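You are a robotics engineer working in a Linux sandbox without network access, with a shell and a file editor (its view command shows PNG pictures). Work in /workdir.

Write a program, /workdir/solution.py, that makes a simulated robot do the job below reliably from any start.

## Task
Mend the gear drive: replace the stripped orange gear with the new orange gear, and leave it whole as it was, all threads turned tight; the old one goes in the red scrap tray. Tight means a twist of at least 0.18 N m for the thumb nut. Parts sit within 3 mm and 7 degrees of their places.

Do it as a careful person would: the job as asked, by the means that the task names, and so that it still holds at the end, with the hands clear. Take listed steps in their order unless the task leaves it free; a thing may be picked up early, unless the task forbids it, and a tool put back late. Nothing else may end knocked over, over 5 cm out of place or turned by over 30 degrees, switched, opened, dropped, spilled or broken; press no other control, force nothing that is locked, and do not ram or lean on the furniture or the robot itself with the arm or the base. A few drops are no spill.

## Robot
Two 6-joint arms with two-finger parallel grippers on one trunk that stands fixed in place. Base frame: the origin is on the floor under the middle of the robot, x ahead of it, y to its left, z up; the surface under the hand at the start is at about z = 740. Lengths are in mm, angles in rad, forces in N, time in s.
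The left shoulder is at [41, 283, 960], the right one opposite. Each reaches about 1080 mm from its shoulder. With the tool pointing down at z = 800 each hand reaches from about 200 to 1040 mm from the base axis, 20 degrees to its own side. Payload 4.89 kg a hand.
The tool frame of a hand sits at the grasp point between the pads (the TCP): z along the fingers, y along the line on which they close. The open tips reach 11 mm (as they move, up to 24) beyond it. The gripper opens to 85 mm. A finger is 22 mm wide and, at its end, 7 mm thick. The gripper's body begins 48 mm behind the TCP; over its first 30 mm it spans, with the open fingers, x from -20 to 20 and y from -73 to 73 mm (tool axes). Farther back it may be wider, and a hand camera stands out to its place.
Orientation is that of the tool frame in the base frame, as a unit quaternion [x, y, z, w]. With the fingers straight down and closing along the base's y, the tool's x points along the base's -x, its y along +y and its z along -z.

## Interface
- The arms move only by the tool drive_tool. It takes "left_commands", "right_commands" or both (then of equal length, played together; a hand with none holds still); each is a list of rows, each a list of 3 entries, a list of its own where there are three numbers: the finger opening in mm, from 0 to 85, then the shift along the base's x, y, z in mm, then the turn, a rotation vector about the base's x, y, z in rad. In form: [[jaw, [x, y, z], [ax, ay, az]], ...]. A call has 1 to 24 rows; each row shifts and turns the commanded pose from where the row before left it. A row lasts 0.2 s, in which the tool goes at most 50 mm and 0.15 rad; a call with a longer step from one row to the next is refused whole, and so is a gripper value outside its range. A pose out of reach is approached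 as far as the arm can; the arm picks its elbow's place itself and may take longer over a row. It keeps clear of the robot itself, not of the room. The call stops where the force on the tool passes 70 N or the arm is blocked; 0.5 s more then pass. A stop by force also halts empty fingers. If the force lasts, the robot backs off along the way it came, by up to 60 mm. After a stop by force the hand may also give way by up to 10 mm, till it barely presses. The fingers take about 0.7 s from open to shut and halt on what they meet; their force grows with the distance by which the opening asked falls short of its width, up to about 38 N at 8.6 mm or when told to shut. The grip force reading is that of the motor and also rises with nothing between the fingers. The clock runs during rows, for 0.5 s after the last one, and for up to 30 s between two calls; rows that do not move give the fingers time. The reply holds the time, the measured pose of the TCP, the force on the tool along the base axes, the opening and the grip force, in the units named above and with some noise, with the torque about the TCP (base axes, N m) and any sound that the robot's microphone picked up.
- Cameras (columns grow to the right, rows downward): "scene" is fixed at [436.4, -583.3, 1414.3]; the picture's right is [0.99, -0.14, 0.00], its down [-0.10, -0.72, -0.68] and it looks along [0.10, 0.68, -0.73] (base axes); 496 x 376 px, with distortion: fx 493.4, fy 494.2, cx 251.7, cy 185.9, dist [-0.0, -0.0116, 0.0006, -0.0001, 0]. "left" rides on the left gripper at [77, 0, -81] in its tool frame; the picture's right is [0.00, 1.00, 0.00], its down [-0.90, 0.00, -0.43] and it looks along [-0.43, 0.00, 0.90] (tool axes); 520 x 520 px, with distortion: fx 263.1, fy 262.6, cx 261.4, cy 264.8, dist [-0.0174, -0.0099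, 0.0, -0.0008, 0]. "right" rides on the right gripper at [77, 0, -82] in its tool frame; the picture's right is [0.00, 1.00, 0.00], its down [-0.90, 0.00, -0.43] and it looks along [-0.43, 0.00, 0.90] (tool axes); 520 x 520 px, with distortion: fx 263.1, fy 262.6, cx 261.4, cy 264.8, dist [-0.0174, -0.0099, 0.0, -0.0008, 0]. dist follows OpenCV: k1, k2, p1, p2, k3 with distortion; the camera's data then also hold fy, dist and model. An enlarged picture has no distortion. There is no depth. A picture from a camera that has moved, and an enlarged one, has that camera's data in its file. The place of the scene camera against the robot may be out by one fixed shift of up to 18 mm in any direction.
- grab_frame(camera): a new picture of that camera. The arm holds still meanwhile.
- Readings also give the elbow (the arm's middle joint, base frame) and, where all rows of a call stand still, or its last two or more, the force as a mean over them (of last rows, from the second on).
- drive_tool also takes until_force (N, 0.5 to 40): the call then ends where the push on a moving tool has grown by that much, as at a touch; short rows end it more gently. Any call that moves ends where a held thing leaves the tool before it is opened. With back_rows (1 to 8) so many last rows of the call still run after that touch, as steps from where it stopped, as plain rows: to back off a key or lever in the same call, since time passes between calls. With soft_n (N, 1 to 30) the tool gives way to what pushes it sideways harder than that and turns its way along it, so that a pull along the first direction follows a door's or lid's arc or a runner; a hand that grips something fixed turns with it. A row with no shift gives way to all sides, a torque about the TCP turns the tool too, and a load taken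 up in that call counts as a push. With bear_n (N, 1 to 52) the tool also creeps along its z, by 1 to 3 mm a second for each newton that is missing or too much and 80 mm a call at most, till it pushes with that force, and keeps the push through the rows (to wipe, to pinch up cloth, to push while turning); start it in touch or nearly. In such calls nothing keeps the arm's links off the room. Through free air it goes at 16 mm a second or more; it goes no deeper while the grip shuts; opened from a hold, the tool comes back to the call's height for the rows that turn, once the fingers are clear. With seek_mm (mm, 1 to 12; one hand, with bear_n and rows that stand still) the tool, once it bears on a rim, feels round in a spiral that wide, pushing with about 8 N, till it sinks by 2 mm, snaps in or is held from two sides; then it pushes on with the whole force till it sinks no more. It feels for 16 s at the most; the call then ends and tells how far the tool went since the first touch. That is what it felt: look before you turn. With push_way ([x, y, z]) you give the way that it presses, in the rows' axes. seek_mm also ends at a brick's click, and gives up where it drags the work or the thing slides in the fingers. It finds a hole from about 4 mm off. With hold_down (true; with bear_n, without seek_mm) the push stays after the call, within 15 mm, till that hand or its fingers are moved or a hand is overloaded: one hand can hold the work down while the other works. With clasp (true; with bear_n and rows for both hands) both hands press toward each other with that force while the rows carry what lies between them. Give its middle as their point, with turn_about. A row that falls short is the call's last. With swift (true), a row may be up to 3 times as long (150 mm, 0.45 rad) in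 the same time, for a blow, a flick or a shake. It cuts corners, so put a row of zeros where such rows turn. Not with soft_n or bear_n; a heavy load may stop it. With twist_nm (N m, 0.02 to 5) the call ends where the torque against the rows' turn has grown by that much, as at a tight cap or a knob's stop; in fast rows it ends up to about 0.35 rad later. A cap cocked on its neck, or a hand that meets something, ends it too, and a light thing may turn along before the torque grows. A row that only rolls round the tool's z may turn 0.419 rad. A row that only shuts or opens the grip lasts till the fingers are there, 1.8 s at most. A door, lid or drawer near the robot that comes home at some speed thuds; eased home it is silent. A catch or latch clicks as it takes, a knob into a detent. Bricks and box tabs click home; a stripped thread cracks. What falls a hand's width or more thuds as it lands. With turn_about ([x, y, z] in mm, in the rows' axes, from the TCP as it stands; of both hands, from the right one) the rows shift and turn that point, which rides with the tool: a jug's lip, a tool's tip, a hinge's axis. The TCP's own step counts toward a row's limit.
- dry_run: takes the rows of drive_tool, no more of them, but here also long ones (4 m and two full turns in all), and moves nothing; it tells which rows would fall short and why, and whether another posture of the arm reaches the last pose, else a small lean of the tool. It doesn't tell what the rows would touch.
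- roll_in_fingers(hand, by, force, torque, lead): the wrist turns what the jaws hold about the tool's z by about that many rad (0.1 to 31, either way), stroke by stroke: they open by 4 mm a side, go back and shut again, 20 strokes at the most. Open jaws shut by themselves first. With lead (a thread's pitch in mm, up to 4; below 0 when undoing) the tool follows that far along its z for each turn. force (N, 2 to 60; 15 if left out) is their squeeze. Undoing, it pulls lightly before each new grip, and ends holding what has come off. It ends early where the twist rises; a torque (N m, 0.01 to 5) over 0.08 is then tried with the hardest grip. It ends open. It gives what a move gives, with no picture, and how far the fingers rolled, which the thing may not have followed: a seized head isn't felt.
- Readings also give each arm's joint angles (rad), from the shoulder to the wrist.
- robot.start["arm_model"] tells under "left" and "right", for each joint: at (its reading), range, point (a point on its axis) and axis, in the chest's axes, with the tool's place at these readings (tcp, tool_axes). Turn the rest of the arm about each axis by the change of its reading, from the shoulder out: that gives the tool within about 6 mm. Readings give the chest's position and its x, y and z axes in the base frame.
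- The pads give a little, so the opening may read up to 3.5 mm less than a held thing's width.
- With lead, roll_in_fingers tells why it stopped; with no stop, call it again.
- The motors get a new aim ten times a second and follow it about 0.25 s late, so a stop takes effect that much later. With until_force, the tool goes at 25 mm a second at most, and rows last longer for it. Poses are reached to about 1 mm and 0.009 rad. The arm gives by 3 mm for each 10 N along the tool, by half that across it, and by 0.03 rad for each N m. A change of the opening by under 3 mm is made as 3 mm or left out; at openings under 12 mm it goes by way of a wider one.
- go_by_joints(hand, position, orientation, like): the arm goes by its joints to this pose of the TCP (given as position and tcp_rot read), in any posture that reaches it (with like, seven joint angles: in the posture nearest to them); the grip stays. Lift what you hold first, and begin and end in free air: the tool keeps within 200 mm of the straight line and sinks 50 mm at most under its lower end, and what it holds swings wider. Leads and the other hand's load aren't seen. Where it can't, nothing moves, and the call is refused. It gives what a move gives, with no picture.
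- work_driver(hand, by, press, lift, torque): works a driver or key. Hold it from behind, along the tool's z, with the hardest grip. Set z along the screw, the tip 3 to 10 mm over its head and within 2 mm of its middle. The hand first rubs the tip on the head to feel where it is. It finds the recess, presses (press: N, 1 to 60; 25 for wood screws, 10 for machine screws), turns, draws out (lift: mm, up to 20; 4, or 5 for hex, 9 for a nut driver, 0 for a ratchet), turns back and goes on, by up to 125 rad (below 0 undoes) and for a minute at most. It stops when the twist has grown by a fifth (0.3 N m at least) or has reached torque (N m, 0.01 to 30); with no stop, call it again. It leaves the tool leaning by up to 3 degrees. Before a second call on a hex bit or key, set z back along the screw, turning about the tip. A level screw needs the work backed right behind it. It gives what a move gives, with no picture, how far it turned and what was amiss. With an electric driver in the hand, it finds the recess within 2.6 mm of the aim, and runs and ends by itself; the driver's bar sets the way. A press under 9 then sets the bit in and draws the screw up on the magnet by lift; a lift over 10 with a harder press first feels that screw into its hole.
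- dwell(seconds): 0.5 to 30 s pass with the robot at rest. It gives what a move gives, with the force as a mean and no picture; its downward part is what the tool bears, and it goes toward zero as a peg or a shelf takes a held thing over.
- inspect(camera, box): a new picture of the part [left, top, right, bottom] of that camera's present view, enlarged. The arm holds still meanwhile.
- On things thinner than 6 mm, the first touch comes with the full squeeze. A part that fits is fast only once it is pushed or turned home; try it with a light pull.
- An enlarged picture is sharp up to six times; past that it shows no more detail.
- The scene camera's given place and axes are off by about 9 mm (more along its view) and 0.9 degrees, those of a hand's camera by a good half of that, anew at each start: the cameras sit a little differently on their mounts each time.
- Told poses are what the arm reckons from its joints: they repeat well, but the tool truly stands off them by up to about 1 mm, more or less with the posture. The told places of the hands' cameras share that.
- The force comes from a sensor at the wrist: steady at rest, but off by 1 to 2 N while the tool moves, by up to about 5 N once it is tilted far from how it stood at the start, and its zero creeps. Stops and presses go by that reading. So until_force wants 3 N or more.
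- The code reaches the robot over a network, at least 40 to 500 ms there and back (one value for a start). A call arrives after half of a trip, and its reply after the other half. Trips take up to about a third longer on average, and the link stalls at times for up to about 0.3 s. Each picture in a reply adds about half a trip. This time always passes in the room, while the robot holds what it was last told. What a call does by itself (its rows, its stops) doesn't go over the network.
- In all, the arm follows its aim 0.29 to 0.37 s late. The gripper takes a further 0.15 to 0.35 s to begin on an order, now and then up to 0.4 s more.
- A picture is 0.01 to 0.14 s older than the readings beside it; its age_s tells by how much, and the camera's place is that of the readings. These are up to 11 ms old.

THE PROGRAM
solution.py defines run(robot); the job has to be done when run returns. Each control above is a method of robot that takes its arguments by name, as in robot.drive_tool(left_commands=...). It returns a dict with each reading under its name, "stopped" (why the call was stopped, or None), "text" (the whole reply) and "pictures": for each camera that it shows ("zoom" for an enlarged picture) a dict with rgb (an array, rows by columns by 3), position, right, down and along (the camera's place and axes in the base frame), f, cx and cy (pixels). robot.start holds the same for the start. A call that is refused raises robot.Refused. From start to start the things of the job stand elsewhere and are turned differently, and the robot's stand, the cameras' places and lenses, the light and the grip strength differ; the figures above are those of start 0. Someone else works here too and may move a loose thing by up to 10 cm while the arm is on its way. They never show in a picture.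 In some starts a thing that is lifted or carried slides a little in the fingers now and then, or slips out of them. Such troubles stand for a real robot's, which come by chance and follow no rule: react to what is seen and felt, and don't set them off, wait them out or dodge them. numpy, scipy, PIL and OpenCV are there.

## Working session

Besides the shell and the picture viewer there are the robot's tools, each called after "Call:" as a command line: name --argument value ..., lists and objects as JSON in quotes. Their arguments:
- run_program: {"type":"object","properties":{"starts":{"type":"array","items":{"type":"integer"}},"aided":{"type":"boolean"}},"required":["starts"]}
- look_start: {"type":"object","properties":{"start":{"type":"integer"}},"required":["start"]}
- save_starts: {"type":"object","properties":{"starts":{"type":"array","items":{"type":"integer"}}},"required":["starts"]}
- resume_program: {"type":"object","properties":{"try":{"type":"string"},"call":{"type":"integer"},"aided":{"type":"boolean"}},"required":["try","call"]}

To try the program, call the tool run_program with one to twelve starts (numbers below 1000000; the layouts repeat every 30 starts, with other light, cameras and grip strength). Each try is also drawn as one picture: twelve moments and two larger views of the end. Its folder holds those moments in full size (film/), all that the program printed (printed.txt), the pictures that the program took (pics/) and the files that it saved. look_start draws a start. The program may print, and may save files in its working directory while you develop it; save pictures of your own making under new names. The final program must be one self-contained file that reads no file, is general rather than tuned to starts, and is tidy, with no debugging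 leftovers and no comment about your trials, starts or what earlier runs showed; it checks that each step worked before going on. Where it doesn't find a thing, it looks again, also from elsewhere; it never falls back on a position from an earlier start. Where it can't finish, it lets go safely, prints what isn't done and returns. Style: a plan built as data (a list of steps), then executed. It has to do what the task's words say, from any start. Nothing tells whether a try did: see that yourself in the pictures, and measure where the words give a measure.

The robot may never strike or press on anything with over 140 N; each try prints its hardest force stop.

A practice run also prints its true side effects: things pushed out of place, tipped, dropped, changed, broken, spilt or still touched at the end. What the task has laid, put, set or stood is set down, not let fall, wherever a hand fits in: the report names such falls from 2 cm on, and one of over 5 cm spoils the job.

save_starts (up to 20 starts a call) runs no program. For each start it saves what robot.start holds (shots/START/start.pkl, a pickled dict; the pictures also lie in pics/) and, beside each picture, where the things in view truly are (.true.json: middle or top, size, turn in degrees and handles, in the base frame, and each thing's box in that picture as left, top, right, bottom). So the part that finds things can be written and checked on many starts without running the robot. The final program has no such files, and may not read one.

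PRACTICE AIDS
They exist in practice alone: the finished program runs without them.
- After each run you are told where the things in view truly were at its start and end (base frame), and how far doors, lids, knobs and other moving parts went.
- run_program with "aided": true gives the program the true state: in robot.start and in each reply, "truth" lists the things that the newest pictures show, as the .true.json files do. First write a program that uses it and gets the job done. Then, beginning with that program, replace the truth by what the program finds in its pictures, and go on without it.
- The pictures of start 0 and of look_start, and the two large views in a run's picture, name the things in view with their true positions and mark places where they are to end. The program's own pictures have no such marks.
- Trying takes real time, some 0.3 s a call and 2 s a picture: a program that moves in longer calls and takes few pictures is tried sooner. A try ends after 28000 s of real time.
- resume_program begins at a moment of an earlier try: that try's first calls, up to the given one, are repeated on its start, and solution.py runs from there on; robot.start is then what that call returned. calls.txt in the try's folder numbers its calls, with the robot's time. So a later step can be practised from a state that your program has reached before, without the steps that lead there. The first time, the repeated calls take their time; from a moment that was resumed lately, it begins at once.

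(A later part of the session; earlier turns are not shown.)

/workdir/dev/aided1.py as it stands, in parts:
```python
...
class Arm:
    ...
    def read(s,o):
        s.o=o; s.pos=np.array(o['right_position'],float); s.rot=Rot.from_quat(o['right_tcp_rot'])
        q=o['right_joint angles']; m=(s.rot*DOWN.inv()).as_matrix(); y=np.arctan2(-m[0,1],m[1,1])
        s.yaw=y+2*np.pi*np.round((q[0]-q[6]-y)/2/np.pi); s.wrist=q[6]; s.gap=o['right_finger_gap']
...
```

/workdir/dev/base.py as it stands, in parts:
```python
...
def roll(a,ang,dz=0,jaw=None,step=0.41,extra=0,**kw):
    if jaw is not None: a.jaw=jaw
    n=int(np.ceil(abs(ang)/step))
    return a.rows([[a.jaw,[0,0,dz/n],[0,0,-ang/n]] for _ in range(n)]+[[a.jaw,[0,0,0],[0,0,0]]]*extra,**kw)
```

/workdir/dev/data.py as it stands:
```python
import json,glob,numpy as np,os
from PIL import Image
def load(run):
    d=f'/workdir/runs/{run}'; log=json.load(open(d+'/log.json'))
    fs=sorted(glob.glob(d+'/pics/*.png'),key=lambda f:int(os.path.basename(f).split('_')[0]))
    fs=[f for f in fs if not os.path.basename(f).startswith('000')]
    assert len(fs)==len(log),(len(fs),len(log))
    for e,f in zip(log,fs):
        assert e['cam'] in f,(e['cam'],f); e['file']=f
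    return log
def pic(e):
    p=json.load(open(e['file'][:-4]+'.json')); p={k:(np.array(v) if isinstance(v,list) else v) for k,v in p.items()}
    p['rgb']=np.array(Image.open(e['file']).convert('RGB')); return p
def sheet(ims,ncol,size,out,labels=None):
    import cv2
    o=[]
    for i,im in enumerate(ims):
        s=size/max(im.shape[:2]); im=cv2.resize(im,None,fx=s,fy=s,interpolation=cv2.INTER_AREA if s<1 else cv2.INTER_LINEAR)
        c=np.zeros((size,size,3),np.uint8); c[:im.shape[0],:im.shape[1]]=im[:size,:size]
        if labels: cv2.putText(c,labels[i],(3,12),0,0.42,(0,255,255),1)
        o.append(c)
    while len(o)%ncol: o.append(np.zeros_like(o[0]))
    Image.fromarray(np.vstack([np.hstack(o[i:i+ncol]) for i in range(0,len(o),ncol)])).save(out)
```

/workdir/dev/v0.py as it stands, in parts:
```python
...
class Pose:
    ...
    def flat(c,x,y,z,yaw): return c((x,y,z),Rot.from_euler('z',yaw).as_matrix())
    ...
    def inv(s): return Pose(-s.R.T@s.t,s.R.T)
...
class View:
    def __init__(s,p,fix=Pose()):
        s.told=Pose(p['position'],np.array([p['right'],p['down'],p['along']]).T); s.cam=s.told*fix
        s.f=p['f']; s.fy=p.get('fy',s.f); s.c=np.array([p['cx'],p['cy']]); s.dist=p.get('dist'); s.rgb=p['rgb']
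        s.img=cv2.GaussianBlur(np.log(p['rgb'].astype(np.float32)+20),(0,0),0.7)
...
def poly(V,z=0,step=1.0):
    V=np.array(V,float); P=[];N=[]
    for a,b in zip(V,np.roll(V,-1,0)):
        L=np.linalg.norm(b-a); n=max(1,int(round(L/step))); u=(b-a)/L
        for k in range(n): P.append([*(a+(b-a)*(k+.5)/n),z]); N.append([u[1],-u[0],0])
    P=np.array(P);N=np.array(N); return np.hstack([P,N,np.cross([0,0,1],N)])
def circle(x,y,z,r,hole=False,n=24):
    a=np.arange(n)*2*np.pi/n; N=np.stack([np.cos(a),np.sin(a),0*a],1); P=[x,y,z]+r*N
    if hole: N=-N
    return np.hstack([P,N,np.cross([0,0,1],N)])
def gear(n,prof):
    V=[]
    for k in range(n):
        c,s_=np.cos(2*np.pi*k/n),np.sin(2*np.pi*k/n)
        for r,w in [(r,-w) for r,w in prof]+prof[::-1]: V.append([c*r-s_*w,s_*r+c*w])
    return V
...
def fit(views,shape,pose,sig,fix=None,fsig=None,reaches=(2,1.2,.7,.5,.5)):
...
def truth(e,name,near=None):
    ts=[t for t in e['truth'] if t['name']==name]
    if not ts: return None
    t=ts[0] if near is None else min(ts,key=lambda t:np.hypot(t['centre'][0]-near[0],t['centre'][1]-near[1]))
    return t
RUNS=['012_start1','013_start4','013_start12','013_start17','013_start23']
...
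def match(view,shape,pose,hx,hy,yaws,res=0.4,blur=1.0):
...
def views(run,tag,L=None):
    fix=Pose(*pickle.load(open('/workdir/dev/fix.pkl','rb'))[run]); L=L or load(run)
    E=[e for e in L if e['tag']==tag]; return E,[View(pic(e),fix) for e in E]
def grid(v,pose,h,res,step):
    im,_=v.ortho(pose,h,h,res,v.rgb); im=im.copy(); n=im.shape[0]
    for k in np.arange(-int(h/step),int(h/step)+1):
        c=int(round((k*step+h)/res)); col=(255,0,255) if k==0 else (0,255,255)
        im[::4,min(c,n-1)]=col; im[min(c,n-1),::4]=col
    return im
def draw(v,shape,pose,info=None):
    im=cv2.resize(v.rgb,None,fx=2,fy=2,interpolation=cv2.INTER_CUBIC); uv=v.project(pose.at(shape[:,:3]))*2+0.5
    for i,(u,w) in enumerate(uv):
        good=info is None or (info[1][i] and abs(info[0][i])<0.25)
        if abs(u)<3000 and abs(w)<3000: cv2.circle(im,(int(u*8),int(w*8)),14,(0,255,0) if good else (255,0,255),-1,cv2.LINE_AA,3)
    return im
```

View /workdir/dev/t.png

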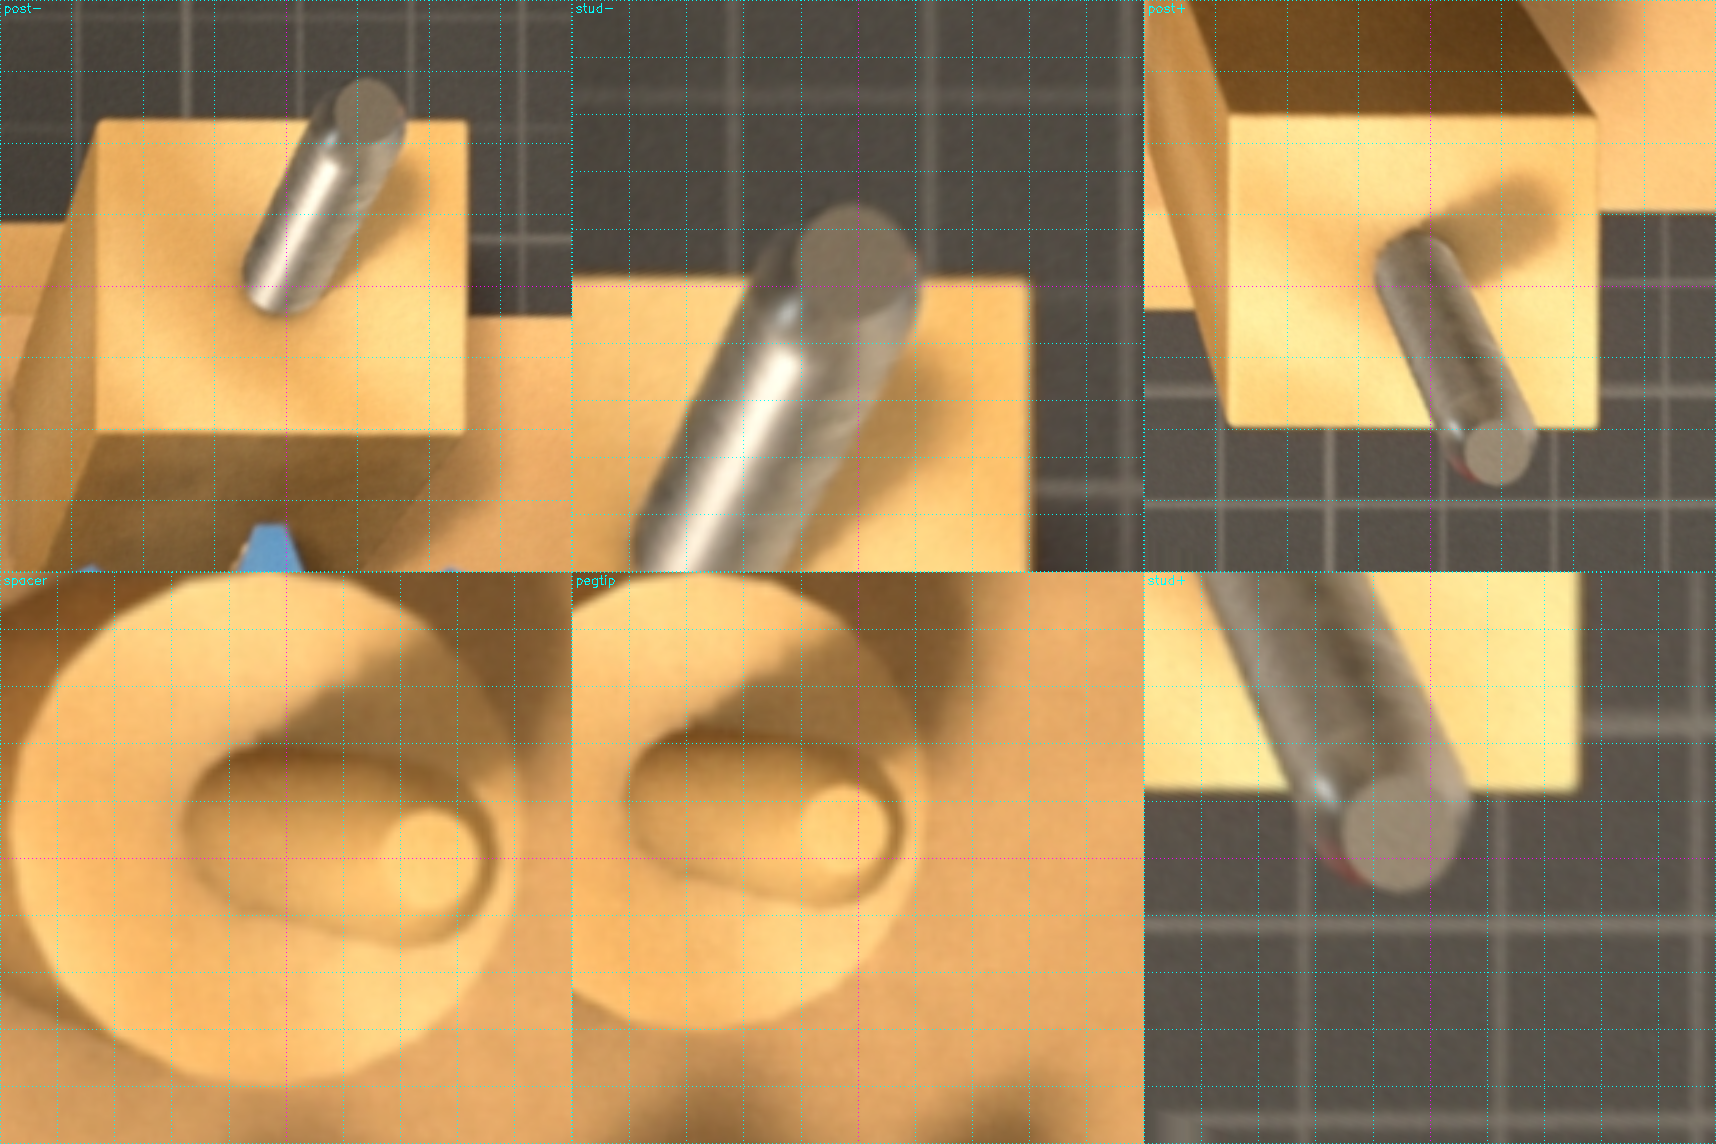

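```bash
cd /workdir/dev && cat > a4.py <<'EOF'
from v0 import *
def rect(x,y,z,hx,hy,step=1): return poly([(x-hx,y-hy),(x+hx,y-hy),(x+hx,y+hy),(x-hx,y+hy)],z,step)
POST=np.vstack([rect(0,y,42,13,11) for y in (-92,92)])
e5=1e-5
if __name__=='__main__':
 for run in RUNS:
  L=load(run)
  for tag in ('drive_peg','drive_old'):
    E,V=views(run,tag,L)
    if not E: continue
    t=truth(E[1],'drive base'); c=t['centre']; p=Pose.flat(c[0],c[1],748,0)
    p,_,info=fit(V,POST,p,[3,3,e5,e5,e5,.02],reaches=(2.5,1.5,1,.5,.5))
    q,_,_=fit(V,POST,p,[3,3,3,e5,e5,.02],reaches=(1,.5,.5))
    s=f'{run} {tag} {(p.t-c)[:2].round(2)} yaw {np.degrees(p.yaw):.2f} dz {q.t[2]-748:.2f} |'
    def loc(vs,x,y,z,r,sh=None,zs=e5):
        sh=circle(0,0,0,r) if sh is None else sh
        sc,q=match(vs[0],sh,p*Pose((x,y,z)),2.0,2.0,[0],res=.1,blur=1.5)
        q,_,inf=fit(vs,sh,q,[2,2,zs,e5,e5,e5],reaches=(.6,.4,.3)); o=np.concatenate([a[b] for a,b in inf])
        return f'{(p.inv()*q).t.round(2).tolist()} dr {np.median(o):.2f}'
    s+=' stud- '+loc(V[:1],0,-92,59,2.1)+' stud+ '+loc(V[2:],0,92,59,2.1)
    s+='\n     tips '+loc(V[:1],0,-46.5,47.5,1.5)+loc(V[1:2],0,4.3,47.5,1.5)+loc(V[2:],0,47,47.5,1.5)
    if tag=='drive_peg': s+='\n     spacer '+loc(V[1:2],0,4.3,30,9,circle(0,0,0,9,n=48))
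    print(s)
EOF
python a4.py
```

```text
012_start1 drive_peg [-0.72 -0.67] yaw 0.26 dz -0.32 | stud- [0.16, -92.03, 59.0] dr -0.04 stud+ [0.21, 91.79, 59.0] dr -0.08
     tips [0.24, -46.5, 47.5] dr 0.03[0.25, 4.18, 47.5] dr 0.02[0.25, 47.01, 47.5] dr 0.02
     spacer [0.07, 4.11, 30.0] dr -0.03
012_start1 drive_old [-0.05 -0.3 ] yaw 0.28 dz -0.36 | stud- [0.1, -92.03, 59.0] dr -0.08 stud+ [0.2, 91.74, 59.0] dr -0.10
     tips [0.24, -46.52, 47.5] dr 0.03[0.22, 4.14, 47.5] dr 0.02[0.23, 46.94, 47.5] dr 0.04
013_start4 drive_peg [-0.23  0.91] yaw 0.01 dz -0.53 | stud- [0.06, -91.48, 59.0] dr -0.11 stud+ [0.16, 92.02, 59.0] dr -0.07
     tips [0.32, -46.16, 47.5] dr 0.02[0.3, 4.55, 47.5] dr 0.02[0.22, 47.27, 47.5] dr 0.02
     spacer [0.13, 4.52, 30.0] dr -0.04
013_start4 drive_old [-0.28  0.85] yaw -0.06 dz -0.47 | stud- [0.04, -91.75, 59.0] dr -0.08 stud+ [0.18, 92.1, 59.0] dr -0.09
     tips [0.33, -46.21, 47.5] dr 0.02[0.31, 4.52, 47.5] dr 0.02[0.23, 47.26, 47.5] dr 0.01
013_start12 drive_peg [ 0.27 -0.05] yaw 0.18 dz -0.30 | stud- [0.06, -92.01, 59.0] dr -0.05 stud+ [0.14, 91.85, 59.0] dr -0.08
     tips [0.25, -46.48, 47.5] dr 0.01[0.24, 4.33, 47.5] dr 0.01[0.24, 47.07, 47.5] dr 0.01
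     spacer [0.15, 4.31, 30.0] dr -0.04
013_start12 drive_old [0.26 0.02] yaw 0.15 dz -0.36 | stud- [0.11, -92.03, 59.0] dr -0.06 stud+ [0.04, 91.91, 59.0] dr -0.11
     tips [0.25, -46.52, 47.5] dr 0.01[0.24, 4.15, 47.5] dr 0.00[0.25, 46.94, 47.5] dr 0.01
013_start17 drive_peg [-0.46 -0.9 ] yaw -0.30 dz -0.11 | stud- [0.19, -92.09, 59.0] dr -0.08 stud+ [0.04, 92.01, 59.0] dr -0.13
     tips [0.24, -46.43, 47.5] dr 0.01[0.3, 4.33, 47.5] dr 0.01[0.26, 47.19, 47.5] dr 0.00
     spacer [0.08, 4.26, 30.0] dr -0.03
013_start17 drive_old [-0.62 -1.12] yaw -0.29 dz -0.07 | stud- [0.0, -92.22, 59.0] dr -0.05 stud+ [0.26, 92.18, 59.0] dr -0.09
     tips [0.25, -46.46, 47.5] dr 0.01[0.29, 4.39, 47.5] dr 0.01[0.26, 47.27, 47.5] dr 0.02
013_start23 drive_peg [-0.44 -0.6 ] yaw 0.27 dz -0.41 | stud- [0.12, -91.92, 59.0] dr -0.05 stud+ [0.22, 92.0, 59.0] dr -0.11
     tips [0.37, -46.36, 47.5] dr -0.00[0.26, 4.38, 47.5] dr -0.00[0.25, 47.15, 47.5] dr 0.01
     spacer [0.06, 4.34, 30.0] dr -0.05
013_start23 drive_old [-0.18 -0.7 ] yaw 0.31 dz -0.22 | stud- [0.04, -92.01, 59.0] dr -0.08 stud+ [0.05, 92.13, 59.0] dr -0.10
     tips [0.2, -46.45, 47.5] dr 0.01[0.29, 4.43, 47.5] dr -0.01[0.23, 47.2, 47.5] dr 0.00
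```

```bash
cd /workdir/dev && cat > a5.py <<'EOF'
from v0 import *
from a4 import rect,POST,e5
def gearshape(n): 
    r=2*n; return poly(gear(n,[(r-4.56,3.0),(r-.2,2.42),(r+3.48,1.12)]),step=1.5)
HY=[-92,-46.45,4.3,47.1,92]
STRIP=np.vstack([rect(0,0,0,10,106,2)]+[circle(0,y,0,3.5,True) for y in HY])
a=np.radians(18+36*np.arange(10)); NUT=np.vstack([poly(np.stack([np.cos(a),np.sin(a)],1)*14/np.cos(np.pi/10),step=1.5),circle(0,0,0,3.3,True)])
if __name__=='__main__':
 ims=[]
 for run in RUNS:
  L=load(run); E,V=views(run,'drive_peg',L)
  t=truth(E[1],'drive base'); c=t['centre']; p=Pose.flat(c[0],c[1],748,0)
  p,_,info=fit(V,POST,p,[3,3,e5,e5,e5,.02],reaches=(2.5,1.5,1,.5,.5))
  for n,y,v in ((13,-46.45,V[0]),(9,47.1,V[2])):
    G=gearshape(n); sc,q=match(v,G,p*Pose((0,y,39)),2,2,np.radians(np.arange(0,360/n,2))); q,_,inf=fit([v],G,q,[2,2,e5,e5,e5,.1],reaches=(1,.6,.4))
    o=np.where(inf[0][1],inf[0][0],np.nan).reshape(n,-1); print(run,n,round(sc,2),(p.inv()*q).t.round(2),np.degrees((p.inv()*q).yaw).round(1),np.nanmedian(o,0).round(2).tolist())
  E,V=views(run,'drive_strip',L); q,_,inf=fit(V,STRIP,p*Pose((0,0,47)),[2,2,e5,e5,e5,.02],reaches=(2,1,.6,.4))
  o=np.nanmedian([np.where(b,a,np.nan) for a,b in inf],0); k=np.cumsum([10,106,10,106,24,24,24,24,24])
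  print('  strip',(p.inv()*q).t.round(2),[np.nanmedian(s).round(2).item() for s in np.split(o,k[:-1])])
  E,V=views(run,'strip_board',L)
  if E:
    t=truth(E[0],'wooden strip'); q=Pose.flat(*t['centre'][:2],753,np.radians(t['yaw']+90)); q,_,inf=fit(V,STRIP,q,[2,2,e5,e5,e5,.02],reaches=(2,1,.6,.4))
    o=np.nanmedian([np.where(b,a,np.nan) for a,b in inf],0); print('  stripb',(q.t-t['centre']).round(2),[np.nanmedian(s).round(2).item() for s in np.split(o,k[:-1])])
    print('   holes',[(q.inv()*fit(V,circle(0,0,0,3.5,True),q*Pose((0,y,0)),[2,2,e5,e5,e5,e5],reaches=(.6,.4))[0]).t[:2].round(2).tolist() for y in HY])
  for tag,z in (('nut_on',810),('nut_parked',763)):
    E,V=views(run,tag,L)
    for e,v in zip(E,V):
      t=truth(e,'thumb nut',e['pos']); sc,q=match(v,NUT,Pose.flat(*t['centre'][:2],z,0),8,8,np.radians(np.arange(0,36,3)),res=.3); q,_,inf=fit([v],NUT,q,[2,2,e5,e5,e5,.1],reaches=(1,.6,.4))
      o=np.where(inf[0][1],inf[0][0],np.nan); print('  ',tag,round(sc,2),(q.t-t['centre']).round(2),np.nanmedian(o[:-24]).round(2),np.nanmedian(o[-24:]).round(2),'yaw',(np.degrees(q.yaw)-t['yaw'])%36//1)
EOF
python a5.py 2>&1 | grep -v -i -e warn -e nanmedian
```

```text
012_start1 13 0.58 [  0.24 -46.57  39.  ] 20.6 [-0.04, -0.04, -0.07, -0.02, -0.07, -0.11, -0.09, -0.12, -0.06, -0.03, -0.03, -0.04, -0.03, 0.0, 0.05, 0.01]
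012_start1 9 0.79 [ 0.55 46.36 39.  ] 9.7 [-0.01, -0.01, -0.01, -0.0, -0.02, -0.05, -0.02, -0.08, -0.01, 0.01, -0.01, -0.03, -0.01, -0.03, -0.03]
  strip [ 0.76 -0.23 47.  ] [-0.1, 0.04, -0.09, 0.02, -0.28, -0.06, -0.31, -0.32, -0.01]
  stripb [-0.51 -0.64  3.  ] [nan, 0.04, -0.1, 0.04, -0.01, 0.04, -0.23, -0.28, -0.27]
   holes [[-0.07, -91.86], [-0.01, -46.17], [-0.07, 4.3], [-0.0, 47.36], [-0.03, 92.22]]
   nut_on 0.41 [-0.34  0.17  8.  ] -0.05 -0.01 yaw 14.0
   nut_on 0.38 [-5.03 -1.78  8.  ] 0.0 -0.09 yaw 34.0
   nut_parked 0.44 [-0.41  0.85  8.  ] -0.08 0.01 yaw 34.0
   nut_parked 0.45 [-0.15  0.14  8.  ] -0.06 0.0 yaw 25.0
013_start4 13 0.55 [  0.34 -46.07  39.  ] 20.8 [-0.06, -0.04, -0.05, -0.05, -0.08, -0.12, -0.14, -0.09, -0.07, -0.06, -0.06, -0.05, -0.03, -0.04, 0.01, -0.04]
013_start4 9 0.79 [-0.05 46.54 39.  ] 10.1 [-0.01, -0.03, -0.02, -0.01, -0.05, -0.09, -0.04, -0.08, -0.03, -0.0, -0.03, -0.02, -0.02, -0.07, -0.07]
  strip [ 0.4  -0.08 47.  ] [0.02, 0.01, -0.49, -0.0, -0.24, -0.33, -0.08, 0.11, -0.08]
  stripb [-0.98  0.85  3.  ] [nan, 0.04, 0.19, 0.04, -0.14, -0.1, -0.14, -0.29, -0.3]
   holes [[-0.03, -92.0], [-0.02, -46.27], [-0.0, 4.29], [-0.02, 46.88], [0.04, 91.86]]
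   nut_on 0.4 [-0.48  0.57  8.  ] -0.13 -0.01 yaw 17.0
   nut_on 0.36 [-0.87  0.92  8.  ] -0.12 -0.02 yaw 17.0
   nut_parked 0.45 [-0.68  0.59  8.  ] -0.11 -0.01 yaw 24.0
   nut_parked 0.47 [-0.78  1.2   8.  ] -0.07 -0.01 yaw 7.0
013_start12 13 0.6 [  0.15 -46.06  39.  ] 20.7 [-0.05, -0.04, -0.05, -0.01, -0.04, -0.08, -0.0, -0.07, -0.03, -0.01, -0.04, -0.04, -0.03, 0.03, 0.06, 0.02]
013_start12 9 0.71 [ 0.27 46.65 39.  ] 9.9 [-0.05, -0.03, -0.04, 0.01, -0.02, -0.06, -0.02, -0.08, -0.05, -0.02, -0.07, -0.05, -0.04, -0.06, -0.05]
  strip [-4.0e-02 -1.2e-01  4.7e+01] [-0.1, 0.01, -0.02, 0.01, -0.09, -0.14, -0.33, -0.35, 0.05]
   nut_on 0.37 [-0.08  0.11  8.  ] -0.15 -0.01 yaw 17.0
   nut_on 0.42 [ 0.69 -0.38  8.  ] -0.19 -0.03 yaw 10.0
   nut_parked 0.46 [-0.14 -0.25  8.  ] -0.04 -0.05 yaw 15.0
   nut_parked 0.45 [ 0.39 -0.46  8.  ] 0.03 -0.05 yaw 0.0
013_start17 13 0.6 [  0.3  -46.05  39.  ] 20.8 [-0.03, -0.05, -0.04, -0.0, -0.03, -0.08, -0.0, -0.08, -0.02, 0.0, -0.04, -0.03, -0.04, 0.02, 0.09, 0.03]
013_start17 9 0.75 [ 0.1  47.09 39.  ] 9.8 [-0.03, -0.04, -0.04, 0.0, -0.02, -0.06, -0.02, -0.09, -0.02, -0.01, -0.04, -0.03, -0.03, -0.04, -0.05]
  strip [-2.4e-01 -1.0e-02  4.7e+01] [-0.01, 0.03, 0.23, 0.02, -0.29, -0.08, -0.04, -0.37, 0.0]
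  stripb [-0.85 -0.92  3.  ] [-0.12, 0.03, -0.0, 0.03, -0.33, -0.1, -0.12, -0.35, -0.34]
   holes [[-0.02, -92.23], [-0.01, -46.34], [0.0, 4.24], [0.04, 46.82], [-0.02, 91.7]]
   nut_on 0.4 [-0.55 -0.55  8.  ] -0.04 -0.04 yaw 14.0
   nut_on 0.38 [ 0.07 -0.35  8.  ] -0.05 -0.04 yaw 15.0
   nut_parked 0.44 [-0.76 -1.18  8.  ] -0.09 -0.04 yaw 17.0
   nut_parked 0.44 [-0.57 -1.09  8.  ] 0.01 -0.03 yaw 33.0
013_start23 13 0.51 [  0.22 -45.99  39.  ] 20.7 [-0.09, -0.03, -0.04, -0.02, -0.05, -0.06, -0.07, -0.09, -0.04, -0.02, -0.03, -0.06, -0.05, -0.05, 0.02, -0.03]
013_start23 9 0.76 [-0.22 46.94 39.  ] 10.3 [-0.05, -0.06, -0.06, -0.01, -0.08, -0.09, -0.05, -0.1, -0.05, -0.03, -0.03, -0.04, -0.06, -0.08, -0.08]
  strip [-2.0e-02  6.0e-02  4.7e+01] [-0.27, -0.01, 0.0, -0.03, -0.16, -0.09, -0.1, -0.37, -0.05]
  stripb [ 0.11 -0.67  3.  ] [-0.35, -0.01, 0.01, -0.02, -0.14, -0.1, -0.0, -0.38, -0.38]
   holes [[-0.04, -92.03], [0.05, -46.25], [-0.05, 4.29], [-0.16, 46.81], [0.08, 91.65]]
   nut_on 0.39 [-0.2  -0.39  8.  ] -0.07 -0.04 yaw 14.0
   nut_on 0.36 [-4.37 -1.3   8.  ] -0.0 -0.01 yaw 35.0
   nut_parked 0.41 [-0.   -0.54  8.  ] -0.22 -0.05 yaw 18.0
   nut_parked 0.43 [ 0.28 -0.4   8.  ] -0.14 -0.05 yaw 17.0
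```

```bash
cd /workdir/dev && cat > a6.py <<'EOF'
from a5 import *
ims=[]
run=RUNS[0]; L=load(run)
E,V=views(run,'nut_on',L); e,v=E[1],V[1]; t=truth(e,'thumb nut',e['pos']); sc,q=match(v,NUT,Pose.flat(*t['centre'][:2],810,0),8,8,np.radians(np.arange(0,36,3)),res=.3); q,_,inf=fit([v],NUT,q,[2,2,e5,e5,e5,.1],reaches=(1,.6,.4)); ims.append(draw(v,NUT,q,inf[0]))
E,V=views(run,'strip_board',L); t=truth(E[0],'wooden strip'); q=Pose.flat(*t['centre'][:2],753,np.radians(t['yaw']+90)); q,_,inf=fit(V,STRIP,q,[2,2,e5,e5,e5,.02],reaches=(2,1,.6,.4))
ims.append(np.vstack([np.hstack([grid(V[i>2],q*Pose((0,HY[i],0)),6,.03,2) for i in r]) for r in ((0,1),(2,4))]))
sheet(ims,2,800,'t.png')
EOF
python a6.py
```

```text
(no output)
```

View /workdir/dev/t.png

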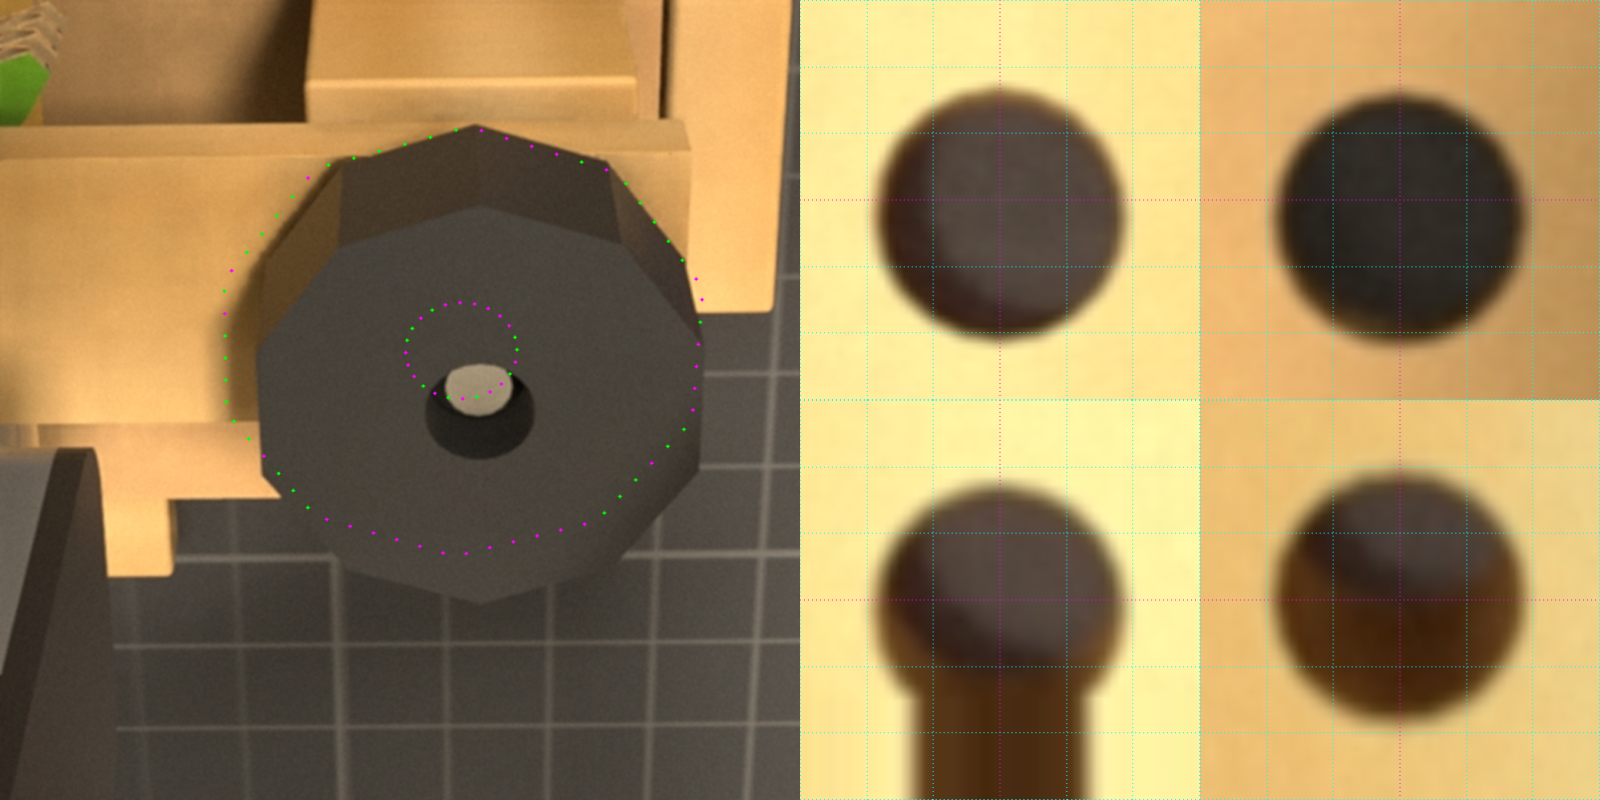

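```bash
cd /workdir/dev && cat > p1_geom.py <<'EOF'
"""Mend the gear drive with the right hand, guided by that hand's camera.

Lengths are in mm and angles in rad. The job is the list PLAN at the end of this file.
"""
from dataclasses import dataclass

import cv2
import numpy as np
from scipy.spatial.transform import Rotation

UP = np.array([0.0, 0.0, 1.0])
DEG = np.pi / 180


class Trouble(Exception):
    """A step did not work out."""


# ---------------------------------------------------------------- geometry

def turned(vector):
    return Rotation.from_rotvec(vector).as_matrix()


def unit(v):
    return v / np.linalg.norm(v, axis=-1, keepdims=True)


def nearest(angle, period, wanted):
    """The angle that equals `angle`, give or take whole periods, and lies nearest to `wanted`."""
    return angle + period * np.round((wanted - angle) / period)


class Pose:
    """A place and an orientation."""

    def __init__(self, t=(0, 0, 0), axes=np.eye(3)):
        self.t = np.array(t, float)
        self.axes = np.array(axes, float)

    @classmethod
    def level(cls, x, y, z, yaw=0.0):
        return cls((x, y, z), turned(yaw * UP))

    def __mul__(self, other):
        return Pose(self.at(other.t), self.axes @ other.axes)

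    def inverse(self):
        return Pose(-self.t @ self.axes, self.axes.T)

    def at(self, points):
        return np.asarray(points, float) @ self.axes.T + self.t

    def nudged(self, change):
        """Shifted along and turned about the parent frame's axes."""
        return Pose(self.t + change[:3], turned(change[3:6]) @ self.axes)

    @property
    def yaw(self):
        return np.arctan2(self.axes[1, 0] - self.axes[0, 1], self.axes[0, 0] + self.axes[1, 1])

    @property
    def tilt(self):
        return np.arccos(min(1.0, self.axes[2, 2]))


# An outline is an array of edge points, each with its place, its normal and its tangent.

def outline(points, normals):
    return np.stack([points, normals, np.cross(UP, normals)], axis=1)


def polygon(corners, z=0.0, spacing=1.5):
    corners = np.array([(x, y, z) for x, y in corners], float)
    points, normals = [], []
    for a, b in zip(corners, np.roll(corners, -1, axis=0)):
        count = max(1, round(np.linalg.norm(b - a) / spacing))
        points += [a + (b - a) * (k + 0.5) / count for k in range(count)]
        normals += [np.cross(unit(b - a), UP)] * count
    return outline(np.array(points), np.array(normals))


def rectangle(half_x, half_y, y=0.0, z=0.0, spacing=1.5):
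    corners = [(-half_x, y - half_y), (half_x, y - half_y), (half_x, y + half_y), (-half_x, y + half_y)]
    return polygon(corners, z, spacing)


def circle(radius, y=0.0, z=0.0, count=24):
    angles = np.arange(count) * 2 * np.pi / count
    normals = np.stack([np.cos(angles), np.sin(angles), 0 * angles], axis=1)
    return outline([0, y, z] + radius * normals, normals)


def gear_outline(teeth):
    """The rim of a module 4 gear with a tooth on its x axis."""
    flank = [(2 * teeth - 4.56, 3.0), (2 * teeth - 0.2, 2.42), (2 * teeth + 3.48, 1.12)]
    tooth = np.array([(r, -w, 0) for r, w in flank] + [(r, w, 0) for r, w in flank[::-1]])
    return polygon(np.vstack([tooth @ turned(2 * np.pi * k / teeth * UP).T for k in range(teeth)])[:, :2])


def post_sides(radius, y, heights, eye):
    """The two lines that bound an upright cylinder as it is seen from `eye`."""
    side = unit(np.cross(UP, np.array([0, y, 0]) - eye))
    return np.array([[[0, y, z] + sign * radius * side, sign * side, UP] for z in heights for sign in (-1, 1)])
EOF
cat > p2_vision.py <<'EOF'


# ---------------------------------------------------------------- vision

FIXED = 1e-5


class View:
    """An enlarged picture, which is free of distortion, and the pose of its camera."""

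    def __init__(self, picture, mount_error):
        self.told = Pose(picture["position"], np.array([picture[k] for k in ("right", "down", "along")]).T)
        self.camera = self.told * mount_error
        self.focal = picture["f"]
        self.centre = np.array([picture["cx"], picture["cy"]])
        self.rgb = np.asarray(picture["rgb"], np.float32)
        self.smooth = cv2.GaussianBlur(self.rgb, (0, 0), 0.8)

    def pixel_size(self, point):
        return max((point - self.camera.t) @ self.camera.axes[:, 2], 30.0) / self.focal

    def sample(self, points, image):
        """The image's values at a 2-D array of points in space, and which of those are in view."""
        seen = (points - self.camera.t) @ self.camera.axes
        uv = (self.focal * seen[..., :2] / np.maximum(seen[..., 2:], 1.0) + self.centre).astype(np.float32)
        inside = ((uv > 2) & (uv < np.array(image.shape[1::-1]) - 3)).all(axis=-1)
        return cv2.remap(image, uv[..., 0], uv[..., 1], cv2.INTER_LINEAR, borderMode=cv2.BORDER_REPLICATE), inside

    def plan_view(self, plane, cells_x, cells_y, cell):
        """The picture redrawn on a plane, for so many cells to either side of its origin."""
        x, y = np.meshgrid(np.arange(-cells_x, cells_x + 1), np.arange(-cells_y, cells_y + 1))
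        image = cv2.GaussianBlur(self.rgb, (0, 0), max(0.8, 0.8 * cell / self.pixel_size(plane.t)))
        return self.sample(plane.at(cell * np.stack([x, y, 0 * x], axis=-1)), image)


def edge_field(image, inside):
    """Thinned edges as the cosine and sine of twice their direction; faint ones count nearly in full."""
    gx, gy = (cv2.Sobel(image, cv2.CV_32F, *order) / 8 for order in ((1, 0), (0, 1)))
    angle = np.arctan2((2 * gx * gy).sum(axis=2), (gx * gx - gy * gy).sum(axis=2)) / 2
    size = np.sqrt((gx * gx + gy * gy).sum(axis=2))
    x, y = np.meshgrid(*(np.arange(n, dtype=np.float32) for n in size.shape[::-1]))
    ridge = inside.copy()
    for sign in (-1, 1):
        ridge &= size >= cv2.remap(size, x + sign * np.cos(angle), y + sign * np.sin(angle), cv2.INTER_LINEAR)
    grain = 2.5 * np.percentile(size[inside], 25) + 0.1 if inside.any() else 1.0
    weight = ridge * size ** 4 / (size ** 4 + np.float32(grain) ** 4)
    return np.stack([weight * np.cos(2 * angle), weight * np.sin(2 * angle)], axis=-1)


def match(views, shape, plane, reach, yaws, cell):
    """Where a flat outline agrees best with the edges within `reach` of the plane's origin: (score, pose)."""
    size = int(np.linalg.norm(shape[:, 0], axis=1).max() / cell) + 2
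    cells_x, cells_y = (np.broadcast_to(reach, 2) / cell).astype(int)
    field, cover = 0, 0
    for view in views:
        image, inside = view.plan_view(plane, cells_x + size, cells_y + size, cell)
        field, cover = field + edge_field(image, inside), cover + inside
    field = cv2.GaussianBlur((field / np.maximum(cover, 1)[..., None]).astype(np.float32), (0, 0), 1.2) * 3.0
    best = (-np.inf, plane)
    for yaw in yaws:
        points, normals, _ = (shape @ turned(yaw * UP).T).transpose(1, 0, 2)
        columns, rows = np.round(points[:, :2] / cell).astype(int).T + size
        doubled = 2 * np.arctan2(normals[:, 1], normals[:, 0])
        stencil = np.zeros((2 * size + 1, 2 * size + 1, 2), np.float32)
        np.add.at(stencil, (rows, columns), np.stack([np.cos(doubled), np.sin(doubled)], axis=1) / len(shape))
        score = cv2.matchTemplate(field, stencil, cv2.TM_CCORR)
        row, column = np.unravel_index(score.argmax(), score.shape)
        if score[row, column] > best[0]:
            best = (score[row, column], plane * Pose.level((column - cells_x) * cell, (row - cells_y) * cell, 0, yaw))
    return best


def find_edges(view, shape, pose, reach):
    """Look for an edge along each normal of the posed outline.

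    Gives the points, how far along its normal each one's edge lies (NaN for none), the normal of the
    plane through that edge and the camera, and the distance to that plane.
    """
    points, normals, tangents = (shape @ pose.axes.T).transpose(1, 0, 2)
    points = points + pose.t
    pace = 0.7 * view.pixel_size(points.mean(axis=0))
    steps = np.arange(-int(reach / pace) - 3, int(reach / pace) + 4) * pace
    lines = points[:, None] + steps[:, None] * normals[:, None]
    samples = [view.sample(lines + along * tangents[:, None], view.smooth) for along in (-0.3, -0.1, 0.1, 0.3)]
    colour = np.mean([values for values, _ in samples], axis=0)
    slope = np.linalg.norm(colour[:, 2:] - colour[:, :-2], axis=2)
    before, here, after = slope[:, :-2], slope[:, 1:-1], slope[:, 2:]
    merit = ((here >= before) & (here > after) & (here > 1.5)) * np.sqrt(here) * np.exp(-(steps[2:-2] / reach) ** 2)
    pick = (np.arange(len(points)), merit.argmax(axis=1))
    bend = np.minimum(before[pick] - 2 * here[pick] + after[pick], -1e-6)
    offsets = steps[2:-2][pick[1]] + pace * (before[pick] - after[pick]) / (2 * bend)
    offsets[(merit[pick] == 0) | ~samples[0][1].all(axis=1)] = np.nan
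    planes = unit(np.cross(tangents, points + offsets[:, None] * normals - view.camera.t))
    return points, offsets, planes, offsets * (planes * normals).sum(axis=1)


def fit(views, shape, pose, freedom, reaches=(1.2, 0.8, 0.5, 0.4), mount=None):
    """Fit an outline's pose to the edges in the views.

    `shape` is an outline, or makes one for a given place of the eye. `freedom` tells how far the six
    numbers of the pose may be off. With `mount`, the camera's mounting error is fitted too. Gives the pose,
    the share of the points in view that lie on an edge, and the mounting error.
    """
    stiffness = 1 / np.r_[freedom, [FIXED] * 6 if mount is None else [5, 5, 5, 0.02, 0.02, 0.02]] ** 2
    change = np.zeros(12)
    for reach in reaches:
        now = pose.nudged(change)
        rows, gaps = [], []
        for view in views:
            if mount is not None:
                view.camera = view.told * mount.nudged(change[6:])
            edges = shape(now.inverse().at(view.camera.t)) if callable(shape) else shape
            edges = edges[view.sample(now.at(edges[:, :1]), view.smooth)[1][:, 0]]
            if len(edges):
                points, _, planes, gap = find_edges(view, edges, now, reach)
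                rows.append(np.hstack([planes, np.cross(points - now.t, planes), -planes @ view.told.axes,
                                       -np.cross(points - view.camera.t, planes) @ view.told.axes]))
                gaps.append(gap)
        if not rows:
            return pose, 0.0, mount
        rows, gaps = np.vstack(rows), np.concatenate(gaps)
        found = ~np.isnan(gaps)
        rows, gaps, step = rows[found], gaps[found], np.zeros(12)
        for shrink in 0.8 ** np.arange(8):
            weights = (1 + ((gaps - rows @ step) / max(0.3 * reach * shrink, 0.08)) ** 2) ** -1.5 / 0.3 ** 2
            step = np.linalg.solve(rows.T @ (rows * weights[:, None]) + np.diag(stiffness),
                                   rows.T @ (weights * gaps) - stiffness * change)
        change += step
    support = (np.abs(gaps - rows @ step) < 0.15).sum() / len(found)
    return pose.nudged(change), support, None if mount is None else mount.nudged(change[6:])
EOF
cat > t0.py <<'EOF'
import pickle,sys,time
from data import *
exec(open('/workdir/dev/p1_geom.py').read()+open('/workdir/dev/p2_vision.py').read())
RUNS=['012_start1','013_start4','013_start12','013_start17','013_start23']
np.set_printoptions(suppress=True,linewidth=200)
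def truth(e,name,near=None):
    ts=[t for t in e['truth'] if t['name']==name]
    if not ts: return None
    return ts[0] if near is None else min(ts,key=lambda t:np.hypot(t['centre'][0]-near[0],t['centre'][1]-near[1]))
FIX=pickle.load(open('/workdir/dev/fix.pkl','rb')); _L={}
def views(run,*tags):
    if run not in _L: _L[run]=load(run)
    E=[e for e in _L[run] if e['tag'] in tags]; return E,[View(pic(e),Pose(*FIX[run])) for e in E]
def draw(v,shape,pose):
    if callable(shape): shape=shape(pose.inverse().at(v.camera.t))
    im=cv2.resize(v.rgb.astype(np.uint8),None,fx=2,fy=2,interpolation=cv2.INTER_CUBIC); P,off,_,gap=find_edges(v,shape,pose,.4)
    d=(P-v.camera.t)@v.camera.axes; uv=(v.focal*d[:,:2]/d[:,2:]+v.centre)*2+.5
    for (u,w),g in zip(uv,gap):
        if abs(u)<3000 and abs(w)<3000: cv2.circle(im,(int(u*8),int(w*8)),20,(0,255,0) if abs(g)<.15 else (255,0,255),-1,cv2.LINE_AA,3)
    return im
def tool(e): return Pose(e['pos'],Rotation.from_quat(e['quat']).as_matrix()@np.diag([-1,1,-1]))
a=np.radians(36*np.arange(10)); NUT=np.vstack([polygon(np.stack([np.cos(a),np.sin(a)],1)*13.95/np.cos(np.pi/10)),circle(3.33,count=36)])
GEAR=np.vstack([gear_outline(12),circle(3.5)])
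HY=[-92,-46.45,4.3,47.1,92]
STRIP=np.vstack([rectangle(10,106,spacing=3)]+[circle(3.75,y) for y in HY])
def show(p): return f'{p.t.round(2)} yaw {p.yaw/DEG:.1f} lean {(p.axes[:2,2]/DEG).round(1)}'
EOF
cat > t1.py <<'EOF'
from t0 import *
for run in RUNS:
  for tag,z in (('nut_on',810),('nut_parked',763),('nut_board',763)):
    E,V=views(run,tag)
    for e,v in zip(E,V):
      t=truth(e,'thumb nut',e['pos']); t0=time.time(); sc,q=match([v],NUT,Pose.level(*t['centre'][:2],z),12,np.arange(0,36,3)*DEG,.35); q,su,_=fit([v],NUT,q,[2,2,FIXED,FIXED,FIXED,.1])
      bad=max(match([v],NUT,Pose.level(q.t[0]+dx,q.t[1]+dy,z),5,np.arange(0,36,3)*DEG,.35)[0] for dx,dy in((7,0),(-7,0),(0,7),(0,-7)))
      print(run,tag,'score %.2f next %.2f sup %.2f'%(sc,bad,su),(q.t-t['centre']).round(1)[:2])
EOF
python t1.py
```

```text
012_start1 nut_on score 0.53 next 0.22 sup 0.58 [-0.4  0.2]
012_start1 nut_on score 0.49 next 0.31 sup 0.54 [-0.8 -0.7]
012_start1 nut_parked score 0.55 next 0.21 sup 0.55 [-0.8  0.3]
012_start1 nut_parked score 0.55 next 0.23 sup 0.56 [-0.1  0.1]
012_start1 nut_board score 0.57 next 0.23 sup 0.50 [-0.1  0.2]
012_start1 nut_board score 0.53 next 0.23 sup 0.51 [-0.6  0.2]
013_start4 nut_on score 0.54 next 0.21 sup 0.57 [-0.5  0.6]
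013_start4 nut_on score 0.48 next 0.30 sup 0.51 [-0.9  0.9]
013_start4 nut_parked score 0.57 next 0.25 sup 0.57 [-0.7  0.6]
013_start4 nut_parked score 0.57 next 0.25 sup 0.55 [-0.8  1.2]
013_start4 nut_board score 0.58 next 0.24 sup 0.57 [-0.7  1.2]
013_start4 nut_board score 0.55 next 0.22 sup 0.54 [-0.7  0.3]
013_start12 nut_on score 0.52 next 0.23 sup 0.45 [-0.1  0.1]
013_start12 nut_on score 0.54 next 0.26 sup 0.53 [ 0.6 -0.4]
013_start12 nut_parked score 0.57 next 0.24 sup 0.53 [-0.1 -0.2]
013_start12 nut_parked score 0.59 next 0.23 sup 0.42 [ 0.4 -0.5]
013_start17 nut_on score 0.54 next 0.28 sup 0.69 [-0.6 -0.6]
013_start17 nut_on score 0.57 next 0.29 sup 0.67 [ 0.  -0.4]
013_start17 nut_parked score 0.59 next 0.27 sup 0.65 [-0.7 -1.2]
013_start17 nut_parked score 0.64 next 0.26 sup 0.56 [-0.6 -1.1]
013_start17 nut_board score 0.62 next 0.25 sup 0.72 [-0.4 -1. ]
013_start23 nut_on score 0.53 next 0.23 sup 0.56 [-0.2 -0.4]
013_start23 nut_on score 0.49 next 0.29 sup 0.45 [ 0.5 -0.7]
013_start23 nut_parked score 0.57 next 0.23 sup 0.48 [-0.  -0.6]
013_start23 nut_parked score 0.54 next 0.22 sup 0.52 [ 0.3 -0.4]
013_start23 nut_board score 0.57 next 0.22 sup 0.55 [ 0.3 -0.3]
013_start23 nut_board score 0.59 next 0.24 sup 0.48 [-0.2 -0.7]
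```

```bash
cd /workdir/dev && cat > t2.py <<'EOF'
from t0 import *
ims=[]
for run,tag,k in ((RUNS[0],'nut_parked',0),(RUNS[2],'nut_on',0),(RUNS[0],'up_nut',0),(RUNS[0],'hover_nut',0)):
    E,V=views(run,tag); e,v=E[k],V[k]; T=tool(e)
    if tag in('nut_parked','nut_on'):
      t=truth(e,'thumb nut',e['pos']); sc,q=match([v],NUT,Pose.level(*t['centre'][:2],763 if tag=='nut_parked' else 810),12,np.arange(0,36,3)*DEG,.35); q,su,_=fit([v],NUT,q,[2,2,FIXED,FIXED,FIXED,.1])
    else:
      sc,q=match([v],NUT,T*Pose((0,0,-11)),6,np.arange(0,36,3)*DEG,.35); q,su,_=fit([v],NUT,q,[3,3,3,.05,.05,.1]); print(show(T.inverse()*q))
    print(sc,su); ims.append(draw(v,NUT,q))
sheet(ims,2,800,'t.png')
EOF
python t2.py
```

```text
0.5450354 0.5520833333333334
0.5189616 0.4479166666666667
[ -3.14   0.05 -10.86] yaw 28.2 lean [ 2.3 -0.4]
0.42833993 0.4479166666666667
[  2.53   0.11 -11.72] yaw 16.3 lean [ 0.4 -0.5]
0.52036613 0.6458333333333334
```

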